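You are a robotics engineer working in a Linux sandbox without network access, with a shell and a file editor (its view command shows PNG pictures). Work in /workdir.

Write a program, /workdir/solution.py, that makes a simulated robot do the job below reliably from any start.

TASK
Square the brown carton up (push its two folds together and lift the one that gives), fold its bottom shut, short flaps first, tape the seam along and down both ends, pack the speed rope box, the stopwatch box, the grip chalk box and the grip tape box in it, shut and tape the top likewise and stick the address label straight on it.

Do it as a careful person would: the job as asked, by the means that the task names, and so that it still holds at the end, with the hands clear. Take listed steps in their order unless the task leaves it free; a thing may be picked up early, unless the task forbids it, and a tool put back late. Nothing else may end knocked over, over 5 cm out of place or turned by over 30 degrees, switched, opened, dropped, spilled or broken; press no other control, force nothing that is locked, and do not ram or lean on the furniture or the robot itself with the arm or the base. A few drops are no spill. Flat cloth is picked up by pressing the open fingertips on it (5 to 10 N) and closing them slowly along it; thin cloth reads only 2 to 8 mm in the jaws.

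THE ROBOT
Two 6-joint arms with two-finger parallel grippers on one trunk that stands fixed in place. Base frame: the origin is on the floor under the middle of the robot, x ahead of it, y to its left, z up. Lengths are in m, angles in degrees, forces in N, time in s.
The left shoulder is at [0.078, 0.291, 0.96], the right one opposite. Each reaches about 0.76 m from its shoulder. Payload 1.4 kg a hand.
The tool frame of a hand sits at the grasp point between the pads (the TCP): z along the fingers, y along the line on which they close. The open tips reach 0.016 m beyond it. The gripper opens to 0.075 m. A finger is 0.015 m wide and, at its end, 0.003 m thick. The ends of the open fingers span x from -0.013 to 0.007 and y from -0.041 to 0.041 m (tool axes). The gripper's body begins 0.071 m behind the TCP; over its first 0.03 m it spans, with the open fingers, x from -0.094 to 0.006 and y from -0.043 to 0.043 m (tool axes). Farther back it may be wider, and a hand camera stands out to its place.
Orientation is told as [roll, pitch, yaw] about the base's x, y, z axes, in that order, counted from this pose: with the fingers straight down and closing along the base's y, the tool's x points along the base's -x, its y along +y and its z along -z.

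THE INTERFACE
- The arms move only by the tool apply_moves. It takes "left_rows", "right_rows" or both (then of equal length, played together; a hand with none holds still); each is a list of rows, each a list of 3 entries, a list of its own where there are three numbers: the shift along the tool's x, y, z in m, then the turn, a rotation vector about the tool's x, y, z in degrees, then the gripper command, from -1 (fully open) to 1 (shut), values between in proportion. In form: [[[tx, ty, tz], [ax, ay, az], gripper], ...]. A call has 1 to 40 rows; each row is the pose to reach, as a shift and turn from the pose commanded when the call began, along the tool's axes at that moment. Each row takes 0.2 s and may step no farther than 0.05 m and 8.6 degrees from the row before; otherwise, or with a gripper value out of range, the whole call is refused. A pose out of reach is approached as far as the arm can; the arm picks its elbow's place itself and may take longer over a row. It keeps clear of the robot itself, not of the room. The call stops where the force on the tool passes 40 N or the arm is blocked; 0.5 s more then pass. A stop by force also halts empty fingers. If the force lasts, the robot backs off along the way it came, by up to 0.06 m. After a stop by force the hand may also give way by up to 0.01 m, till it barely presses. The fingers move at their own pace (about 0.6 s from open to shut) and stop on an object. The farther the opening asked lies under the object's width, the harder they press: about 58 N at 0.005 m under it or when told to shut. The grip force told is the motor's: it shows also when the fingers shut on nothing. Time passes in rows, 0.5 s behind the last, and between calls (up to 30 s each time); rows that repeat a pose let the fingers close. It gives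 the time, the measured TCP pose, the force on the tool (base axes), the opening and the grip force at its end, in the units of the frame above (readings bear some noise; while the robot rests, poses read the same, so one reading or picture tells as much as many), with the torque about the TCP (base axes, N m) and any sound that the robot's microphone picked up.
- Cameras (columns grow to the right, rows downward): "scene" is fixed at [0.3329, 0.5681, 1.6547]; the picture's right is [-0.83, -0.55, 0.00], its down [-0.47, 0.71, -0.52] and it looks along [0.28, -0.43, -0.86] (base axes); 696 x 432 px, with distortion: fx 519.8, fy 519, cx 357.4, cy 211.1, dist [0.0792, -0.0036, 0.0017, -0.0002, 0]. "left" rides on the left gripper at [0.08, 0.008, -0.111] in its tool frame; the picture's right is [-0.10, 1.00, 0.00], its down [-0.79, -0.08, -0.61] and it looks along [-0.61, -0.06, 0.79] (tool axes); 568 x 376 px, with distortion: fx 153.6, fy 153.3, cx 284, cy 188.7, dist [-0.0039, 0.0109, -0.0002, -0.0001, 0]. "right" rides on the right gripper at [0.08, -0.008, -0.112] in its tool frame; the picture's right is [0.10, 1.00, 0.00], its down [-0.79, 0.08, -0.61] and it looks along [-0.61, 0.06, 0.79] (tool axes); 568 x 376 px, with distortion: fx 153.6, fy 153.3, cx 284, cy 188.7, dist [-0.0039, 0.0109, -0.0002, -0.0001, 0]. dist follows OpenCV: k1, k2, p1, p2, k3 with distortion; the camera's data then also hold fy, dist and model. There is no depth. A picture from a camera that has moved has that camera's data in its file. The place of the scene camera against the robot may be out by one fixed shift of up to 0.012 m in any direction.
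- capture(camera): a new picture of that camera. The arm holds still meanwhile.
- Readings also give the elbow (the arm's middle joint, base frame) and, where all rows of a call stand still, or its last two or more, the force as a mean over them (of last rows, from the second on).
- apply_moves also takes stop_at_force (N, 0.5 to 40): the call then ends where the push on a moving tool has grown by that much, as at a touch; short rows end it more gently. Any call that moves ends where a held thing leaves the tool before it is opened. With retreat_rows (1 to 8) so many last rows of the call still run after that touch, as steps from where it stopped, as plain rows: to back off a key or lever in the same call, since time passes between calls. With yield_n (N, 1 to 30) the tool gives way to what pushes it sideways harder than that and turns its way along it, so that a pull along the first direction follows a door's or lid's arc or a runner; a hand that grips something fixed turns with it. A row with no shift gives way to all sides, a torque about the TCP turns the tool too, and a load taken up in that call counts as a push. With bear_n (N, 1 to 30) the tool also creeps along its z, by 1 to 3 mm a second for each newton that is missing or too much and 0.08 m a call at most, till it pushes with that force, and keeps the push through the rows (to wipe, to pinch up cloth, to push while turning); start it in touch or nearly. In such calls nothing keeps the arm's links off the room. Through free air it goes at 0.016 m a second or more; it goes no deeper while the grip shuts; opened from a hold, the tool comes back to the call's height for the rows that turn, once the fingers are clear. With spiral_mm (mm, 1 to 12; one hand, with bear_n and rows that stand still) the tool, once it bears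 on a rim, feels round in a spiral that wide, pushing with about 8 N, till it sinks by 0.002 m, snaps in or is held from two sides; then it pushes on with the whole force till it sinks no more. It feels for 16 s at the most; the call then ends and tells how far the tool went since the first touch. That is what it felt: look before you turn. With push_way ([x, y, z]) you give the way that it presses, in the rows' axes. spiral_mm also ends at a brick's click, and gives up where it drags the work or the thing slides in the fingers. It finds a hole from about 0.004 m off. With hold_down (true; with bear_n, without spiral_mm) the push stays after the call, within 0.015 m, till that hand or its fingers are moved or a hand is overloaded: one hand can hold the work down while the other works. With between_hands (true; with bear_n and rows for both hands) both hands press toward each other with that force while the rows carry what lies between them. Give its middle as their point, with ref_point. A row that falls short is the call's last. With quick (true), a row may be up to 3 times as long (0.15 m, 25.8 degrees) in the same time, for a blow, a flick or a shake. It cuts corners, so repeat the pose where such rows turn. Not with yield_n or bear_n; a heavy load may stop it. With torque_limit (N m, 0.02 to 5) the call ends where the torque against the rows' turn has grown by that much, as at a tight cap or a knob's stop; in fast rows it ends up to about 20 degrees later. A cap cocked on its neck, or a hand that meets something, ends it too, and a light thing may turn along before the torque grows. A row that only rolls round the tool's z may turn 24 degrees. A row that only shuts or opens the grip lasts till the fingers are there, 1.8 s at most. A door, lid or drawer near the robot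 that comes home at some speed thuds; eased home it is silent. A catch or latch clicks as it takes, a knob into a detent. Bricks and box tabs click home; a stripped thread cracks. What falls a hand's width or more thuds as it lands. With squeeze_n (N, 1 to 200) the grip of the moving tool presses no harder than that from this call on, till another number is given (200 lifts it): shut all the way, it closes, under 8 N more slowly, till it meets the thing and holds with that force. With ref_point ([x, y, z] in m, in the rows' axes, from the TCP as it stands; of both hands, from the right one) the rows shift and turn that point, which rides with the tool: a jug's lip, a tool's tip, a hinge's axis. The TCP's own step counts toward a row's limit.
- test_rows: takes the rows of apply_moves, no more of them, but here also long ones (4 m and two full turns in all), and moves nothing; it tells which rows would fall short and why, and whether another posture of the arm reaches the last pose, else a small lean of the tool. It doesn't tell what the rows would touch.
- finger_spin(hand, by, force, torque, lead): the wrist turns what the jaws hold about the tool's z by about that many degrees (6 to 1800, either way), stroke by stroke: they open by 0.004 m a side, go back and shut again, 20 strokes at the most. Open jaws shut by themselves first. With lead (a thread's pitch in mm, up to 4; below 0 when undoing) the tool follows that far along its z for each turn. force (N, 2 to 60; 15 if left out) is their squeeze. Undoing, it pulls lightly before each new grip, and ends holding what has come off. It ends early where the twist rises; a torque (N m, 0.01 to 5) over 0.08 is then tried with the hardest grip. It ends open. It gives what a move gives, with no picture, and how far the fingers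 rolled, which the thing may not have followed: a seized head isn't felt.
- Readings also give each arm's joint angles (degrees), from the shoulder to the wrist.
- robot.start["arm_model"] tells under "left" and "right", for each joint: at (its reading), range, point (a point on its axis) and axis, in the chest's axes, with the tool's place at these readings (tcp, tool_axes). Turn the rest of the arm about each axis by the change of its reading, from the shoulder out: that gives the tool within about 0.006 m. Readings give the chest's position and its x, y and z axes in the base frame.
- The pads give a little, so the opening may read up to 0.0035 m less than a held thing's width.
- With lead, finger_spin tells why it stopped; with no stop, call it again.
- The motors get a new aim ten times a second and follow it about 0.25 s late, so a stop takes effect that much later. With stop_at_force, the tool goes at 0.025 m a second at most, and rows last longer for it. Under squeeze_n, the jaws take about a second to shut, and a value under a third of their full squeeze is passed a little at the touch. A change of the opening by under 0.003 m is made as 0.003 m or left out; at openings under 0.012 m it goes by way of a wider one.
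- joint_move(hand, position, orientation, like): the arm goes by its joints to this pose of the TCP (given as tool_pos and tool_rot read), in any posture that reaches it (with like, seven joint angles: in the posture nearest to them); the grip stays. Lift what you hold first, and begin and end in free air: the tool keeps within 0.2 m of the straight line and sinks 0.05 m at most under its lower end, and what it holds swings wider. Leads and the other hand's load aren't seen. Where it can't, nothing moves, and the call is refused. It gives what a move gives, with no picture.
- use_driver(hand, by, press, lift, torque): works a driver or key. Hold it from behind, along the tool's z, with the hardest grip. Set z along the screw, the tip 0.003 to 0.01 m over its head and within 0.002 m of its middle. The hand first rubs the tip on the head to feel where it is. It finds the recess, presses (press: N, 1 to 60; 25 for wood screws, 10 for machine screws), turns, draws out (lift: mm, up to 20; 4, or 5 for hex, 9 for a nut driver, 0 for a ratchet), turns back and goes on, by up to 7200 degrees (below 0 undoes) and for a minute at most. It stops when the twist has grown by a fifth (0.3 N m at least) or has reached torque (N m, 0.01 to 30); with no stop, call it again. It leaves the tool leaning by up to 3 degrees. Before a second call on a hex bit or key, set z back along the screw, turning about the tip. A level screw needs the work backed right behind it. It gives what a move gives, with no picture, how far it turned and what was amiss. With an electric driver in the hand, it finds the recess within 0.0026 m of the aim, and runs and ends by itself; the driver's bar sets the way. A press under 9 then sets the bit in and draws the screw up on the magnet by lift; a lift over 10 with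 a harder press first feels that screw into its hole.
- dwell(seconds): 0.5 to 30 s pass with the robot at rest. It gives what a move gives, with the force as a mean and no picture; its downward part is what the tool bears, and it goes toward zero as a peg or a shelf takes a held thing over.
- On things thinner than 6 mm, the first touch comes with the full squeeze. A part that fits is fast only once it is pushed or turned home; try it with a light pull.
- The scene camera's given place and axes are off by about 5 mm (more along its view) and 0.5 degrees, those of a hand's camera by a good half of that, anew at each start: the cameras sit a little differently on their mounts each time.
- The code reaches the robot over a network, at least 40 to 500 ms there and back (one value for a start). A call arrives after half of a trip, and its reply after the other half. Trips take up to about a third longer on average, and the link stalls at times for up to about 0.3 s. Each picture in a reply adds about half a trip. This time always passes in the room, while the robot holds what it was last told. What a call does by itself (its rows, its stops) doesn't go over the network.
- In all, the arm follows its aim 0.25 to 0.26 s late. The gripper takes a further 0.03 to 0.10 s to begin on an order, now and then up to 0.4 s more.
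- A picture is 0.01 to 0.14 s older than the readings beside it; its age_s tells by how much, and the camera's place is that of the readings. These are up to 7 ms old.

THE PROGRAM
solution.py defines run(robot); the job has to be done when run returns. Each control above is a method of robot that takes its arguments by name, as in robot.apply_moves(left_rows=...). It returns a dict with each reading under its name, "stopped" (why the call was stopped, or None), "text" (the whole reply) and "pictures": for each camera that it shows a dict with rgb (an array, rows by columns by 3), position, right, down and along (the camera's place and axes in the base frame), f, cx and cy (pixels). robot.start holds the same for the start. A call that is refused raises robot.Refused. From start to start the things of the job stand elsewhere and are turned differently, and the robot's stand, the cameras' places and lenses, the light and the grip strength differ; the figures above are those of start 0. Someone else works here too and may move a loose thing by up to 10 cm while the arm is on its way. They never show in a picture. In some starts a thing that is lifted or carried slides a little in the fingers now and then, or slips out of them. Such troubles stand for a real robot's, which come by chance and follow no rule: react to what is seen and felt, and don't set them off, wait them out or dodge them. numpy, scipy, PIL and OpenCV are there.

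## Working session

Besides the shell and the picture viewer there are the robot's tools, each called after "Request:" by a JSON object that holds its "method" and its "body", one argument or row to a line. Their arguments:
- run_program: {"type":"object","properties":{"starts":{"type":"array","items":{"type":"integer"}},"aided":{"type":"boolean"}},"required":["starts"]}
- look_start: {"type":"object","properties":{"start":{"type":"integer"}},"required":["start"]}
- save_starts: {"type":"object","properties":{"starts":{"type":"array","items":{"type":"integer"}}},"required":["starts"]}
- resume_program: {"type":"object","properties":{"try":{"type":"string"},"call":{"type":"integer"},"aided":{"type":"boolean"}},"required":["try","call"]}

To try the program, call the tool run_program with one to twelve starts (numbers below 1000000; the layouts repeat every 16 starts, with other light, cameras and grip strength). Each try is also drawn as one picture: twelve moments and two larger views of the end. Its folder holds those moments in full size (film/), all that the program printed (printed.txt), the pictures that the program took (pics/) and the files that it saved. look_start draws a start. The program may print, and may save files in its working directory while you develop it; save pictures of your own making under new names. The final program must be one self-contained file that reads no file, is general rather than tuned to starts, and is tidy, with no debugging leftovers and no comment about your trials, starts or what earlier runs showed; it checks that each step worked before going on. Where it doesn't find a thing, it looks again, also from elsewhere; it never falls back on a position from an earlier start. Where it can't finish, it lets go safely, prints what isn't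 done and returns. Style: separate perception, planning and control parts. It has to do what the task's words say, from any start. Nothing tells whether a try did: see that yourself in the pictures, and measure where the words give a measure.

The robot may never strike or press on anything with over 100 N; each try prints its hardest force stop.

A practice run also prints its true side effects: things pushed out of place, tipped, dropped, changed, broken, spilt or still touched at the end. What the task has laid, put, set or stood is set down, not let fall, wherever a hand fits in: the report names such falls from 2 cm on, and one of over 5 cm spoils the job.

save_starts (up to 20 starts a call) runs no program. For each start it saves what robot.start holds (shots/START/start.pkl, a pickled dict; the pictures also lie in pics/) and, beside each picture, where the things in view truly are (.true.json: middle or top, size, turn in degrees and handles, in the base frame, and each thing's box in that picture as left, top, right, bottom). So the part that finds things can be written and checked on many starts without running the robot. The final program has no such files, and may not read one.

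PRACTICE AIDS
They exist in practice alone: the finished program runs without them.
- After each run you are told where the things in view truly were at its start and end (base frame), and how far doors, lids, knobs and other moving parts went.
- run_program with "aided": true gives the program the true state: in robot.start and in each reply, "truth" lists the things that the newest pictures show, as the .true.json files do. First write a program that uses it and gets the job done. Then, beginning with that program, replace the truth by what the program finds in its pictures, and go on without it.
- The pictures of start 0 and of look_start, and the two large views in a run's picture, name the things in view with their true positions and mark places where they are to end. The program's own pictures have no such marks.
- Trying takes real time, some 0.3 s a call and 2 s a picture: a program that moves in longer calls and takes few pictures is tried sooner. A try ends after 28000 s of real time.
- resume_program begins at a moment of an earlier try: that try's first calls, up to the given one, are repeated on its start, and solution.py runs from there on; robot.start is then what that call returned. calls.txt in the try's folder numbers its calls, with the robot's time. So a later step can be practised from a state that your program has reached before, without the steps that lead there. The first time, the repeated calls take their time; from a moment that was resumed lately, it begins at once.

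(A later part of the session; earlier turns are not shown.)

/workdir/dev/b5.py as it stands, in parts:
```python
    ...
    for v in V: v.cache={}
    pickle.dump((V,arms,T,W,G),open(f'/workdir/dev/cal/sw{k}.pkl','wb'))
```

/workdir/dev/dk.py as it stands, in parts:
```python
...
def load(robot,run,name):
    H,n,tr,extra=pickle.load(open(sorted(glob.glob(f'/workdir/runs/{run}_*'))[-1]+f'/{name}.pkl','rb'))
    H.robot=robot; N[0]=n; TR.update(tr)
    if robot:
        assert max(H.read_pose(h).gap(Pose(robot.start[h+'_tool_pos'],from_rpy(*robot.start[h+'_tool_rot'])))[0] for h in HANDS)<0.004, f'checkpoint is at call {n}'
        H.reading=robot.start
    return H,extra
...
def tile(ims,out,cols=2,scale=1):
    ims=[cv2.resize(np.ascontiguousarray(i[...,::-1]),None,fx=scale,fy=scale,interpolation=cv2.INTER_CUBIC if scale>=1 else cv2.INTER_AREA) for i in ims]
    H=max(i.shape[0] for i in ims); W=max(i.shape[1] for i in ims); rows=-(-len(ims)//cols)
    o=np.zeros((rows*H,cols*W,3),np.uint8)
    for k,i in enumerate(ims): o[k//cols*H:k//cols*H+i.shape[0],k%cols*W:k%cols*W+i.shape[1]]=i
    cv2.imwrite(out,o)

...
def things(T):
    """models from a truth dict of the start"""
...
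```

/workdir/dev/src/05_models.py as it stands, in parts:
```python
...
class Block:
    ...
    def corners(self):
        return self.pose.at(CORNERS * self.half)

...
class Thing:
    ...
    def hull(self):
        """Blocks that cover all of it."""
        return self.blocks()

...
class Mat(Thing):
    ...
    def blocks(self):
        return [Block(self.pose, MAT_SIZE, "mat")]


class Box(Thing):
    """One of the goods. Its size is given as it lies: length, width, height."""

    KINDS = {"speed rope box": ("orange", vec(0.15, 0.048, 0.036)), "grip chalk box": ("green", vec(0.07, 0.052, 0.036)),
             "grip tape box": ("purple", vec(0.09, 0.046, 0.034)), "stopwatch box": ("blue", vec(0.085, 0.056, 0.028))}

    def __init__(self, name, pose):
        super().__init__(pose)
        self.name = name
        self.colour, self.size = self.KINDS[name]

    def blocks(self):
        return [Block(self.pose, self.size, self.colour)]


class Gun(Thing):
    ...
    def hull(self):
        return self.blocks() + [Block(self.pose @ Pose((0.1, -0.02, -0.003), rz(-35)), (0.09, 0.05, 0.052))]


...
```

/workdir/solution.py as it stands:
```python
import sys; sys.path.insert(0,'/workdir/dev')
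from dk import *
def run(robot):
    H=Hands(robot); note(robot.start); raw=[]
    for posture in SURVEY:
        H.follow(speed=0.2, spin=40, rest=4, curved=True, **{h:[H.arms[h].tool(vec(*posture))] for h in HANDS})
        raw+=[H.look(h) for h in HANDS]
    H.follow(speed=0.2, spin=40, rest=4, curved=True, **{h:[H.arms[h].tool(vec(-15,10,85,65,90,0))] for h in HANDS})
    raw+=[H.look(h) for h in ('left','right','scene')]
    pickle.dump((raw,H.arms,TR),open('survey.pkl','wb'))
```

```bash
cd /workdir/runs; for r in 045 062 072 075 076 077; do echo "=== $r"; grep -v '^import\|^from' ${r}_start9/solution.py; done; echo; sed -n 1,12p 040_start9/solution.py | grep -v '^import\|^from'
```

```text
=== 045
def run(robot):
    H=resume(robot,'041',93)
    B=Pose((0.445,-0.054,0.846),rz(-89))
    H.follow(speed=0.05,left=[Way(fold(B,'left',th,out=o)[0],push=FREE) for th,o in ((90,0),(70,0),(60,0.06))],right=[Way(push=-2*Z)]*3)
    take(H,B,'left',-1); H.look('left'); state('front taken'); leave(H,'right'); H.shift('right',A(-0.03,-0.12,0))
    B,a=body(); print(B.p,B.yaw,a); B=Pose(H.pose('left').p,rz(-89)); B=Pose(B.at(0.04,0.076,0),B.R); B.p[2]=0.846; print(B.p)
    crease(H,B,'right',[(0,0,0,.064),(8,.15,0,.064),(16,.25,0,.064),(32,.22,0,.062),(60,.22,0,.058),(90,.22,0,.052),(110,.25,0,.05),(125,.25,0,.05),(140,.25,0,.05)],True)
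    take(H,B,'right',-1); leave(H,'left'); H.shift('left',A(0,0.08,0.02))
    crease(H,B,'left',[(62,0,0,.055),(75,.2,0,.055),(90,.22,0,.052),(110,.25,0,.05),(125,.25,0,.05),(140,.25,0,.05)],True)
    H.look('scene')
=== 062
def run(robot):
    H=resume(robot,'060',323)
    def here():
        t=TR['C inside']; B=Pose((*t['top'][:2],0.846),rz(t['yaw'])); return B+B.R@A(0.002,0,0)
    def seq(*ws,**k): H.follow(**{h:[w[h][0] for w in ws] for h in HANDS},**k)
    def trial(name,Rf,opening,z,f=9):
        B=here()-0.02*X
        def ways(f,out=0,up=0):
            w={}
            for h in HANDS:
                s=SG[h]; n=-s*B.R[:,1]; R=B.R@Rf(s); pts=np.array([(x,y*(opening/2+0.003),0.016) for x in(-0.006,0.006) for y in(-1,1)]); d=pts@R.T@n; at=pts[d<d.min()+0.004].mean(0)
                w[h]=[Way(Pose(B.at(0,0,z)+(0.076+out)*n-R@at+up*Z,R),grip_for(opening),-f*n,at)]
            return w
        seq(ways(0,0.03,0.03),curved=True); seq(ways(0,0.015),ways(0),speed=0.04); seq(ways(f),rest=2)
        o=[]
        for up in (0.025,0.025,0):
            seq(ways(f,0,up),speed=0.05,rest=3); H.look('scene'); o.append(TR['C inside']['top'][2])
            if len(o)==1: F=[np.round(H.exerted(h),1).tolist() for h in HANDS]
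        print(name,o,F)
        seq(ways(0),ways(0,0.03),speed=0.05); H.look('scene')
    pt=lambda el,hd,roll:(lambda s:axes(A(cosd(el)*cosd(hd),s*cosd(el)*sind(hd),-sind(el)),Z)@rz(s*roll))
    trial('closed square',pt(12,78,-170),0,0)
    trial('open square',pt(25,88,-180),0.05,0)
    trial('open side 45',lambda s:from_rpy(s*45,-25,0),0.075,0.02)
    trial('closed side 25',lambda s:from_rpy(s*25,-25,0),0,0.025)
=== 072
def run(robot):
    H=resume(robot,'063',399); h='right'; ez=H.arms[h].eased
    def see(tag): H.look(h); c=topbody(); print(f'#{N[0]}',tag,np.round(c.p[:2],3),round(c.yaw),np.round(H.exerted(h),1),np.round(-H.lag(h)*1e3),TR['C front top flap']['now'],end=''); boxes(c)
    B=topbody()
    P={h:Pusher(hinge(B,1 if h=='left' else 3),-1,lambda th,s=SG[h]:B.R@from_rpy(s*np.interp(-th,(0,60,90,125),(6,0,0,15)),-15,0)) for h in HANDS}
    def both(*a,**k): return {h:[P[h].way(*x) for x in a] for h in HANDS}
    H.follow(curved=True,**both((0,0,0.002,0.12))); H.follow(speed=0.05,**both((0,0,0.009,0.08),(0,0,0.009,0.056)))
    swing(H,P,0,-124); H.look('scene'); state('bent')
    H.follow(speed=0.05,**both((-100,0.1),(-75,0),(-60,0),(-60,0,0.03,0.07))); home(H); H.look('scene'); state('free')
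    E=Pose((0.42,-0.175,0.772)); carry(H,h,topbody(),E); home(H,h); see('carried')
    S=Pose((0.38,0.05,0.72))
    def fetch(n,g):
        home(H,h); ferry(H,n,S); H.look(h); b=truebox(n)
        if mocked(H): b=S+0.02*Z
        P=Pose(b.p,rz(wrap(b.yaw,180)))@g
        H.move(h,Way(ez(P+0.2*Z),OPEN),curved=True); H.move(h,ez(P+0.05*Z)); H.move(h,P,speed=0.06,rest=2); H.set_grip(h,SHUT,25); print(H.opening(h))
        H.load[h]=(1.1,g.local(FREE)); H.move(h,ez(P+0.02*Z),ez(P+0.2*Z))
        return E if mocked(H) else topbody()
    g=boxgrasp('rope',-0.045,0.014,8); B=fetch('rope',g)
    D=B@Pose((-0.012,0.008,-0.043+0.018+0.005)); up=lambda z:ez((D+z*Z)@g)
    H.move(h,up(0.19),curved=True); H.move(h,up(0.11),up(0.05),up(0),speed=0.06,rest=2); see('down'); H.load[h]=None
    H.set_grip(h,grip_for(0.056)); H.move(h,up(0.06),up(0.11),up(0.16),speed=0.08)
    cross=lambda x,y,z,lean=-9:ez(B@tip(A(x,y,z-0.043),from_rpy(0,lean,-90)))
    H.move(h,Way(cross(0,-0.015,0.19),OPEN),curved=True); H.move(h,cross(0,-0.02,0.08),cross(0,-0.03,0.029,-13),speed=0.06,rest=2); see('beside')
    H.move(h,cross(0,0,0.028,-6),cross(0,0.034,0.027,2),speed=0.03,rest=2); see('pushed'); H.move(h,cross(0,0,0.03,-4),cross(0,-0.015,0.19))
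    for n,x,y in (('chalk',0.037,-0.021),('tape',-0.037,-0.023),('watch',0,-0.023)):
        size=BOX[n][1]; g=boxgrasp(n,-0.012,0.012,-9); B=fetch(n,g)
        D=lambda dx,dy,dz:ez(B@Pose((x*dx,y+dy,-0.043+size[2]/2+dz),rz(-90))@g)
        H.move(h,D(0.5,0.015,0.17),curved=True); H.move(h,D(0.7,0.015,0.1),D(1,0.015,0.05),D(1,0,0.046),speed=0.08,rest=2); H.settle(h); see('settled')
        H.move(h,D(1,0,0.006 if x else 0.01),speed=0.04,rest=2); see('down'); H.load[h]=None; H.set_grip(h,grip_for(size[1]+0.007)); H.shift(h,0.025*Z)
        if n=='tape':
            H.move(h,Way(cross(-0.001,-0.012,0.05),SHUT),rest=3); H.settle(h); H.move(h,cross(-0.001,-0.012,0.022),speed=0.04,rest=2); see('between')
            H.move(h,*[Way(grip=grip_for(w)) for w in np.arange(0.015,0.076,0.006)],rest=3); see('spread'); H.move(h,Way(grip=grip_for(0.05)))
        H.move(h,cross(0,-0.012,0.06),cross(0,-0.012,0.19)); see('out')
    home(H,h); H.look('scene'); state()
=== 075
def run(robot):
    H=resume(robot,'072',421); h='right'; ez=H.arms[h].eased
    def see(tag): H.look(h); c=topbody(); print(f'#{N[0]}',tag,np.round(c.p[:2],3),round(c.yaw),np.round(H.exerted(h),1),np.round(-H.lag(h)*1e3),TR['C front top flap']['now'],end=''); boxes(c)
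    E=Pose((0.42,-0.175,0.772))
    S=Pose((0.38,0.05,0.72))
    def fetch(n,g):
        home(H,h); ferry(H,n,S); H.look(h); b=truebox(n)
        if mocked(H): b=S+0.02*Z
        P=Pose(b.p,rz(wrap(b.yaw,180)))@g
        H.move(h,Way(ez(P+0.2*Z),OPEN),curved=True); H.move(h,ez(P+0.05*Z)); H.move(h,P,speed=0.06,rest=2); H.set_grip(h,SHUT,25); print(H.opening(h))
        H.load[h]=(1.1,g.local(FREE)); H.move(h,ez(P+0.02*Z),ez(P+0.2*Z))
        return E if mocked(H) else topbody()
    g=boxgrasp('rope',-0.045,0.014,8); B=fetch('rope',g)
    D=B@Pose((-0.012,0.008,-0.043+0.018+0.005)); up=lambda z:ez((D+z*Z)@g)
    H.move(h,up(0.19),curved=True); H.move(h,up(0.11),up(0.05),up(0),speed=0.06,rest=2); H.load[h]=None
    H.set_grip(h,grip_for(0.056)); H.move(h,up(0.06),up(0.11),up(0.16),speed=0.08)
    cross=lambda x,y,z,lean=-9:ez(B@tip(A(x,y,z-0.043),from_rpy(0,lean,-90)))
    H.move(h,Way(cross(0,-0.015,0.19),OPEN),curved=True); H.move(h,cross(0,-0.02,0.08),cross(0,-0.03,0.029,-13),speed=0.06,rest=2)
    H.move(h,cross(0,0,0.028,-6),cross(0,0.034,0.027,2),speed=0.03,rest=2); H.move(h,cross(0,0,0.03,-4),cross(0,-0.015,0.19))
    for n,x,y in (('chalk',0.037,-0.021),('tape',-0.037,-0.023),('watch',0,-0.023)):
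        size=BOX[n][1]; g=boxgrasp(n,-0.012,0.012,-9); B=fetch(n,g)
        D=lambda dx,dy,dz:ez(B@Pose((x*dx,y+dy,-0.043+size[2]/2+dz),rz(-90))@g)
        H.move(h,D(0.5,0.015,0.17),curved=True); H.move(h,D(0.7,0.015,0.1),D(1,0.015,0.05),D(1,0,0.046),speed=0.08,rest=2); H.settle(h)
        H.move(h,D(1,0,0.006 if x else 0.01),speed=0.04,rest=2); H.load[h]=None; H.set_grip(h,grip_for(size[1]+0.007)); H.shift(h,0.025*Z)
        if n=='tape':
            H.move(h,Way(cross(-0.001,-0.022,0.05,-12),SHUT),rest=3); H.settle(h); H.move(h,cross(-0.001,-0.022,0.023,-12),speed=0.04,rest=2)
            H.move(h,*[Way(grip=grip_for(w)) for w in np.arange(0.015,0.076,0.006)],rest=3); H.move(h,Way(grip=grip_for(0.05)))
        H.move(h,cross(0,-0.012,0.06),cross(0,-0.012,0.19)); see('out')
    home(H,h); H.look('scene'); state()
    def see(tag): H.look('scene'); state(tag); force(H)
    B=topbody(); E=Pose((0.49,-0.08,0.772),rz(-35))
    g=lambda B,up=0:hinge(B,2)@Pose((0,0,0.055+up),axes((0,0,-1),(1,0,0))@ry(-20))
    H.move(h,Way(g(B,0.06),grip_for(0.05)),curved=True); H.move(h,g(B),speed=0.06,rest=2); H.set_grip(h,SHUT,50)
    H.move(h,Way(g(B),push=2*Z),*[g(B.blend(E,t)) for t in (0.33,0.66,1)],speed=0.04,spin=15,rest=2); see('carried'); H.move(h,Way(push=FREE))
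    H.move(h,*[Way(grip=grip_for(w)) for w in (0.015,0.03)],rest=2); H.shift(h,0.06*Z); H.look(h); B=E if mocked(H) else topbody(); print(B.p,B.yaw)
    bl=lambda th:np.interp(th,(0,90,130),(45,42,33))
    P={'left':Pusher(hinge(B,2),1,lambda th:B.R@axes((sind(bl(th)),0,-cosd(bl(th))),(-1,0,-1))),'right':Pusher(hinge(B,0),1,lambda th:B.R@ry(10)@from_rpy(0,np.interp(th,(0,90,128),(-36,-22,-15)),90))}
    def both(*a,**k): return {h:[P[h].way(*x) for x in a] for h in HANDS}
    H.move(h,H.target(h)+A(0,-0.1,0.02))
    H.follow(curved=True,**{h:[Way(H.arms[h].eased(P[h].way(0,0,0.015,0.1).pose),SHUT)] for h in HANDS}); H.follow(speed=0.05,**both((0,0,0.015,0.056)))
    swing(H,P,0,130,M=0.18,see=see); see('bent')
    H.follow(speed=0.05,**both((110,0.08),(85,0),(70,0),(70,0,0.05))); see('free')
    H.move(h,H.target(h)-0.12*B.R[:,1]+0.03*Z); H.look(h)
    if not mocked(H): B=topbody()
    def turn(side,first):
        G=lambda th: endpinch(B,'left',side,th,72,0.08,0.055); h='left'
        P=G(-50); H.move(h,Way(P+0.06*Z-0.04*B.R[:,0],grip_for(0.055),FREE),curved=True); H.move(h,P-0.035*B.R[:,0],P,speed=0.06,rest=2); H.set_grip(h,SHUT,30); print(H.opening(h))
        H.move(h,*[G(th) for th in (-35,-20,-5,5)],spin=20,rest=2); see('up')
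        if first: H.move('right',Way(presser(B,0.1),OPEN),curved=True); H.move('right',presser(B,0.03),Way(presser(B,0),push=-3*Z),speed=0.06,rest=3); see('pressed')
        H.move(h,*[Way(G(th),push=-4*Z,at=G(th).local(B.at(-0.075,0,0.05))) for th in (10,20,30,40,50,60,68)],spin=20,rest=3); see('turned')
        if first: H.move('right',Way(presser(B,0.02)-0.01*B.R[:,1],push=FREE),presser(B,0.1),presser(B,0.1)-0.15*B.R[:,1],speed=0.08)
        H.move(h,Way(G(35),push=FREE),spin=25,rest=2); H.move(h,*[Way(grip=grip_for(w)) for w in (0.012,0.025,0.04)],rest=3)
        H.shift(h,-0.055*B.R[:,0]+0.02*Z,speed=0.08); see('left')
    turn(1,True); H.shift('left',0.04*Z-0.05*B.R[:,1]-0.02*B.R[:,0]); turn(-1,False)
=== 076
def run(robot):
    H=fresh(robot,9); home(H); H.look('left'); H.look('right')
    h='left'; arm=H.arms[h]
    def see(n,tag): H.look(h); t=TR[BOX[n][0]]; print(tag,t['centre'],t['yaw'],t['tilt'],np.round(H.exerted(h),1),np.round(H.lag(h)*1e3))
    for n,lean,f,way in (('tape',52,4,-0.05),('chalk',40,4,0.04)):
        b=truebox(n); d=unit((b.p-arm.base)*A(1,1,0)); R=rotation(lean*np.cross(d,Z))@from_rpy(0,0,atand(d[1],d[0])-90)
        top=b.at(0,0,BOX[n][1][2]/2); print(R[:,2],arm.margin(tip(top,R)))
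        H.move(h,Way(tip(top+0.06*Z,R),SHUT),curved=True); H.move(h,tip(top+0.002*Z,R),speed=0.05,rest=2); see(n,'touch'); H.move(h,Way(push=-f*Z),rest=2); see(n,'press')
        u=np.sign(way)*d if n=='tape' else A(1,0,0)
        for s in (0.5,1): H.move(h,Way(tip(top+0.002*Z+s*abs(way)*u,R),push=-f*Z+2*u),speed=0.03,rest=2); see(n,'drag')
        H.move(h,Way(push=FREE),H.target(h)+0.07*Z)
    home(H,h)
    h='right'; t=TR['address label']; print(t); L=Pose(t['centre'],rz(t['yaw']+90))
    def see(tag): H.look(h); t=TR['address label']; print(tag,{k:v for k,v in t.items() if k not in('name','box','n')},np.round(H.exerted(h),1),H.opening(h),[k for k in TR if 'label' in k])
    g=lambda inc,hd=20:tip(A(-0.03,0,0),rz(hd)@axes((cosd(inc),0,-sind(inc)),(0,-1,0)))
    P=L@g(25); print(ARMS[h].joints(P),ARMS[h].margin(P))
    back=lambda d:P-d*L.R[:,0]
    H.move(h,Way(back(0.05)+0.08*Z,grip_for(0.03)),curved=True); H.move(h,back(0.04),speed=0.06,rest=2); H.settle(h); see('before'); H.move(h,P,speed=0.03,rest=2); see('at')
    H.set_grip(h,SHUT,15); see('shut')
    for d,u in ((0.02,0.003),(0.05,0.008),(0.09,0.02)): H.move(h,back(d)+u*Z,speed=0.03,rest=2); see('pull')
    H.look('scene')
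=== 077
def run(robot):
    H=resume(robot,'076',38)
    def see(tag): H.look('left'); t=TR['address label']; print(tag,t['centre'],t['yaw'],t['tilt'],t['foot_top_z'],t['n']==N[0],np.round(H.exerted('right'),1),np.round(H.exerted('left'),1),H.opening('right'))
    g=lambda inc,hd=20:tip(A(-0.03,0,0),rz(hd)@axes((cosd(inc),0,-sind(inc)),(0,-1,0)))
    L=Pose((0.45,-0.08,0.735),rz(10)); h='right'
    H.move(h,L@g(35)+0.1*Z,curved=True); PL=tip(L.at(0.02,0,0.0),from_rpy(-35,-25,0))
    H.move('left',Way(PL+A(0,0.05,0.12),SHUT),curved=True); see('over')
    for z in (0.045,0.03,0.018,0.008): H.move(h,L@g(35)+z*Z,speed=0.03,rest=2); see(z)
    print(between(PL,H.target(h)))
    H.move(h,L@g(35)+0.02*Z,speed=0.03,rest=2); see('raised'); H.move(h,L@g(35)+0.008*Z,speed=0.03,rest=2)
    H.move('left',PL+0.02*Z,PL,Way(push=-5*Z),speed=0.05,rest=3); see('pressed')
    H.move(h,Way(grip=grip_for(0.012)),rest=4); see('open')
    for d in (0.01,0.02,0.03): H.move(h,L@g(35)+0.008*Z-d*L.R[:,0],speed=0.03,rest=2); see(('back',d))
    H.shift(h,A(0,-0.03,0.1)); H.move('left',Way(push=FREE),PL+0.08*Z); see('free'); home(H); H.look('scene')
    h='left'; arm=H.arms[h]
    def see(n,tag): H.look(h); t=TR[BOX[n][0]]; print(tag,t['centre'],t['yaw'],t['tilt'],np.round(H.exerted(h),1),np.round(H.lag(h)*1e3))
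    for n,lean,f,way in (('rope',46,4,-0.02),('tape',42,4,-0.02),('chalk',30,4,-0.03)):
        b=truebox(n); d=unit((b.p-arm.base)*A(1,1,0)); R=rotation(lean*np.cross(d,Z))@from_rpy(0,0,atand(d[1],d[0])-90)
        top=b.at(0,0,BOX[n][1][2]/2)+0.005*d
        H.move(h,Way(tip(top+0.06*Z,R),SHUT),curved=True); H.move(h,tip(top+0.002*Z,R),speed=0.05,rest=2); H.move(h,Way(push=-f*Z),rest=2); see(n,'press')
        H.move(h,Way(tip(top+0.002*Z+way*d,R),push=-f*Z-2.5*d),speed=0.03,rest=2); see(n,'drag')
        H.move(h,Way(push=FREE),H.target(h)+0.07*Z)

def run(robot):
    H=resume(robot,'038',61); P=H.target('right')
    B=Pose((0.521-0.076,-0.057,0.846),rz(-91)); inw=B.R[:,0]
    def see(tag):
        H.look('left'); state(tag); t=B.local(H.pose('left').at(TIP))-(-0.101,0.076,0.044)
        print('     tip',np.round(t*1e3),'F',np.round(H.exerted('left')@B.R,1))
    def ways(th,M,d,r=0.064,out=0):
        n=cosd(th)*inw-sind(th)*Z; b=np.interp(th,(0,90,120),(52,45,30))
        p=B.at(-0.101,0.076-d,0.044)+r*(sind(th)*inw+cosd(th)*Z)-(0.005+out)*n
```

```bash
cd /workdir/dev; cat > b16.py <<'E'
from sv import *
ims=[]
for k in range(16):
    V,arms,T,W,G=pickle.load(open(f'cal/sw{k}.pkl','rb')); o=things(T); o={n:t.but(pose=G@t.pose) for n,t in o.items()}; o['mat']=W['mat']; o['placard']=W['placard']; o.pop('label')
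    im=np.full((330,400,3),255,np.uint8); f=lambda P:np.round(np.c_[(0.5-P[:,1])*330,(0.98-P[:,0])*330]).astype(np.int32)
    for x in (0.3,0.4,0.5,0.6,0.7,0.8): cv2.line(im,*f(np.array([[x,0.5],[x,-0.7]])),(225,225,225))
    for y in (-0.6,-0.3,0,0.3): cv2.line(im,*f(np.array([[0,y],[1,y]])),(225,225,225))
    for n,c in (('mat',(120,200,150)),('carton',(190,150,100)),('gun',(220,30,30)),('feeder',(40,40,40)),('placard',(170,170,200)),('speed rope box',(255,130,0)),('grip chalk box',(0,130,0)),('grip tape box',(130,0,200)),('stopwatch box',(0,60,220))):
        for b in o[n].hull(): cv2.fillConvexPoly(im,cv2.convexHull(f(b.corners())),c)
    cv2.polylines(im,[cv2.convexHull(f(o['carton'].blocks()[3].corners()))],True,(0,0,0))
    for y in(-.3,.3): cv2.circle(im,f(np.array([[0.06,y]]))[0],5,(0,0,0))
    cv2.putText(im,str(k),(5,20),0,0.7,(0,0,0),2); cv2.rectangle(im,(0,0),(399,329),(0,0,0)); ims.append(im)
tile(ims,'/workdir/v/layouts.png',4)
E
python3 b16.py
```

```text
(no output)
```

View /workdir/v/layouts.png

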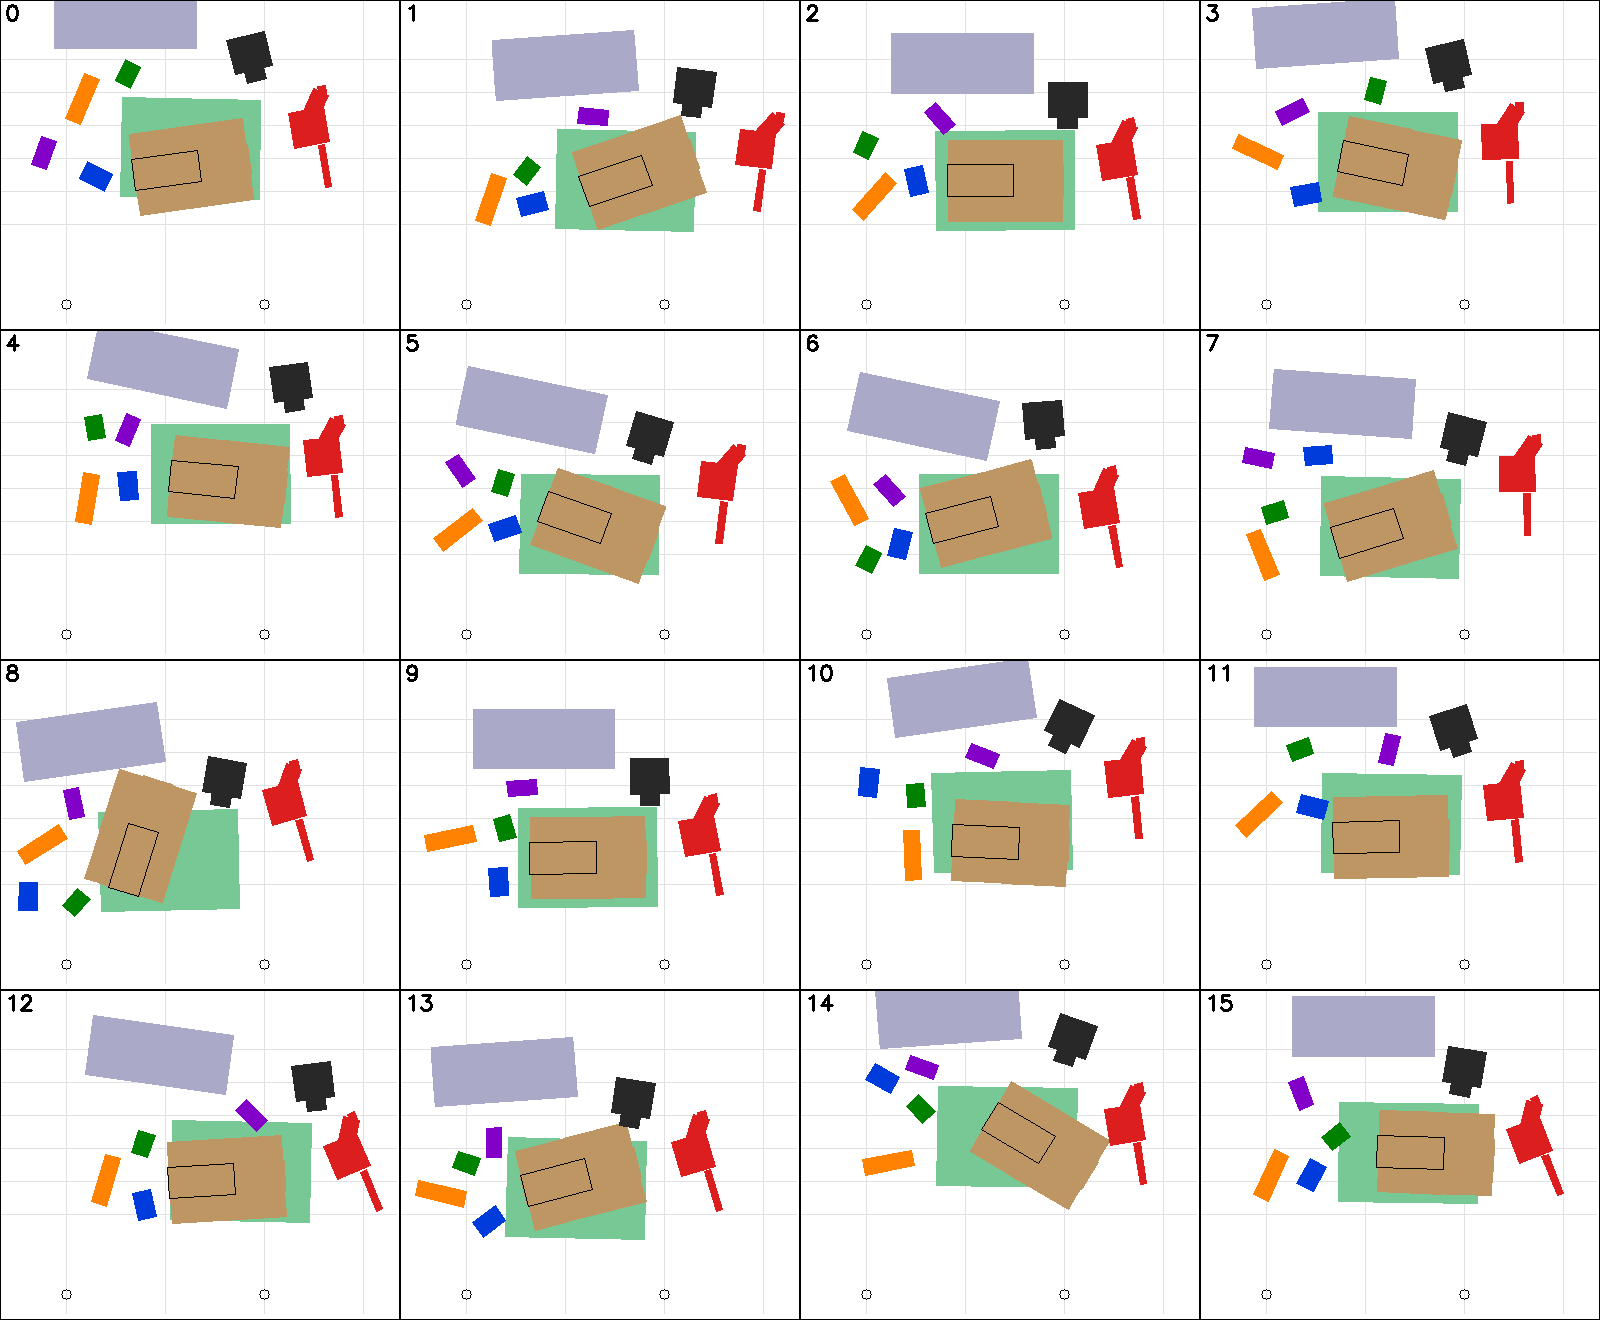

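```bash
cd /workdir/runs; cat */printed.txt | grep '!!' | sed -E 's/^ *!! [0-9]+ //; s/[0-9]+(\.[0-9]+)?/N/g' | cut -c1-260 | sort | uniq -c | sort -rn | head -30; python3 -c "
import pickle; s=pickle.load(open('/workdir/shots/9/start.pkl','rb')); print(s.keys()); print(s['pictures']['left'].keys())"; sed -n 12,40p 040_start9/solution.py; grep -v '^import\|^from' 038_start9/solution.py | head -12;  grep -v '^import\|^from' 041_start9/solution.py
```

```text
     16 apply_moves None ['heard: rip']
      5 apply_moves None ['left hand out of reach, approached as far as the arm can: row N (row N: the arm would meet the other arm; short by N m and N degrees)']
      4 apply_moves None ['stops so far: N']
      4 apply_moves None ['heard: rip, rip']
      4 apply_moves None ["left hand out of reach, approached as far as the arm can: row N (row N: the arm would meet the robot's body; short by N m and N degrees)", "right hand out of reach, approached as far as the arm can: row N (row N: the arm would meet the robot
      3 apply_moves None ['the right forearm leant on something, up to N N']
      3 apply_moves None ['right hand out of reach, approached as far as the arm can: row N (row N: the arm would meet the other arm; short by N m and N degrees)']
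      3 apply_moves None ['heard: snap']
      3 None ["right hand out of reach, approached as far as the arm can: row N (row N: the arm can't take that pose from this posture; short by N m and N degrees)"]
      2 apply_moves stopped in row N (right hand): the held thing left the tool; the commanded pose is now the measured one ['stopped in row N (right hand): the held thing left the tool; the commanded pose is now the measured one']
      2 apply_moves None ['the left forearm leant on something, up to N N', 'stops so far: N']
      2 None ['right hand out of reach, approached as far as the arm can: row N (row N: the arm is stretched; short by N m and N degrees)']
      1 joint_move stopped (left hand): the arm was blocked (forearm on the other arm); the commanded pose is now the measured one ['stops so far: N', 'stopped (left hand): the arm was blocked (forearm on the other arm); the commanded pose is now the measured one']
      1 joint_move None ['stops so far: N']
      1 apply_moves stopped in row N (left hand): the held thing left the tool; the commanded pose is now the measured one ['stopped in row N (left hand): the held thing left the tool; the commanded pose is now the measured one']
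      1 apply_moves stopped in row N (left hand): the arm was blocked (forearm on the other arm); the commanded pose is now the measured one ['stops so far: N', 'stopped in row N (left hand): the arm was blocked (forearm on the other arm); the commanded pose is now th
      1 apply_moves None ['heard: rip, rip, rip']
      1 apply_moves None ["right hand out of reach, approached as far as the arm can: row N (row N: the arm would meet the robot's body; short by N m and N degrees)"]
dict_keys(['stopped', 'text', 'clock', 'left_tool_pos', 'left_tool_rot', 'left_ft_force', 'left_moment', 'left_width', 'left_gripper_force', 'left_joint angles', 'left_elbow', 'right_tool_pos', 'right_tool_rot', 'right_ft_force', 'right_moment', 'right_width', 'right_gripper_force', 'right_joint angles', 'right_elbow', 'chest position', 'chest axes', 'pictures', 'arm_model'])
dict_keys(['position', 'right', 'down', 'along', 'f', 'cx', 'cy', 'fy', 'dist', 'model', 'age_s', 'rgb'])
        p=B.at(-0.101,0.076-d,0.044)+r*(sind(th)*inw+cosd(th)*Z)-(0.005+out)*n
        return dict(left=[Way(tip(p,axes(sind(b)*inw-cosd(b)*Z,-Z)),SHUT,M/r*n)],right=[Way(P,push=-M/r*cosd(th)*inw-2*Z)])
    H.follow(curved=True,**ways(0,0,0.03,0.1,0.06)); H.follow(speed=0.06,**ways(0,0,0.03,out=0.015))
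    for th,M,d,r in ((5,.15,.03,.064),(14,.25,.03,.064),(22,.25,.035,.064),(32,.2,.045,.062),(45,.2,.06,.06),(60,.2,.076,.058),(75,.2,.076,.055),(90,.2,.076,.05),(105,.2,.076,.05)):
        H.follow(speed=0.03,rest=3,**ways(th,M,d,r)); see(th)
    for th in (90,75,60): H.follow(speed=0.04,rest=3,**ways(th,0,0.076,0.05)); see(('back',th))
    H.follow(**ways(45,0,0.076,0.05,0.04)); see('free');  H.call('dwell',seconds=15); see('15s')
def run(robot):
    H=resume(robot,'033',59); H.load['right']=None
    g=lambda T,bend,depth=0.055: tool(T,bend,0.0,30,1,depth)
    H.move('right',Way(g(onedge(A(0.375,-0.06,0.722),-90,89),0),push=-2*Z),speed=0.05,rest=3)
    def see(tag): H.look('left'); state(tag); force(H,'left')
    B=Pose((0.521-0.076,-0.057,0.846),rz(-91)); inw=B.R[:,0]
    def way(th,M=0,d=0.03,r=0.062,out=0):
        n=cosd(th)*inw-sind(th)*Z
        p=B.at(-0.101,0.076-d,0.044)+r*(sind(th)*inw+cosd(th)*Z)-(0.005+out)*n
        return Way(tip(p,from_rpy(-np.interp(th,(0,90,135),(55,45,30)),-20,0)),SHUT,M/r*n)
    H.move('left',way(0,out=0.05,r=0.1),curved=True); H.move('left',way(0,out=0.012),speed=0.06)
    for th,M,d in ((0,0.2,.025),(10,0.3,.025),(20,0.35,.03),(30,0.35,.035),(45,0.35,.05),(60,0.35,.06),(75,0.35,.08),(90,0.35,.09)):
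def run(robot):
    H=resume(robot,'040',81); P=H.target('right')
    B=Pose((0.445,-0.054,0.846),rz(-89)); inw=B.R[:,0]
    def see(tag):
        H.look('left'); state(tag); t=B.local(H.pose('left').at(TIP))-(-0.101,0.076,0.044)
        print('     tip',np.round(t*1e3),'F',np.round(H.exerted('left')@B.R,1))
    def ways(th,M,d=0.076,r=0.052,out=0):
        n=cosd(th)*inw-sind(th)*Z; b=np.interp(th,(0,90,120,150,170),(52,45,22,0,-8))
        p=B.at(-0.101,0.076-d,0.044)+r*(sind(th)*inw+cosd(th)*Z)-(0.005+out)*n
        return dict(left=[Way(tip(p,axes(sind(b)*inw-cosd(b)*Z,-Z-inw)),SHUT,M/r*n)],right=[Way(P,push=-M/r*cosd(th)*inw-2*Z)])
    H.call('dwell',seconds=30); H.call('dwell',seconds=30); see('held')
    H.follow(speed=0.04,**ways(75,0)); H.follow(**ways(45,0,out=0.03)); see('free')
    H.follow(speed=0.05,**ways(50,0.05)); H.follow(speed=0.05,**ways(70,0.15))
    for th in (90,105,120,135,150):
        H.follow(speed=0.04,rest=3,**ways(th,0.25)); see(th)
    for th in (130,110,90,70): H.follow(speed=0.05,**ways(th,0))
    H.follow(**ways(60,0,out=0.03)); see('free')
```

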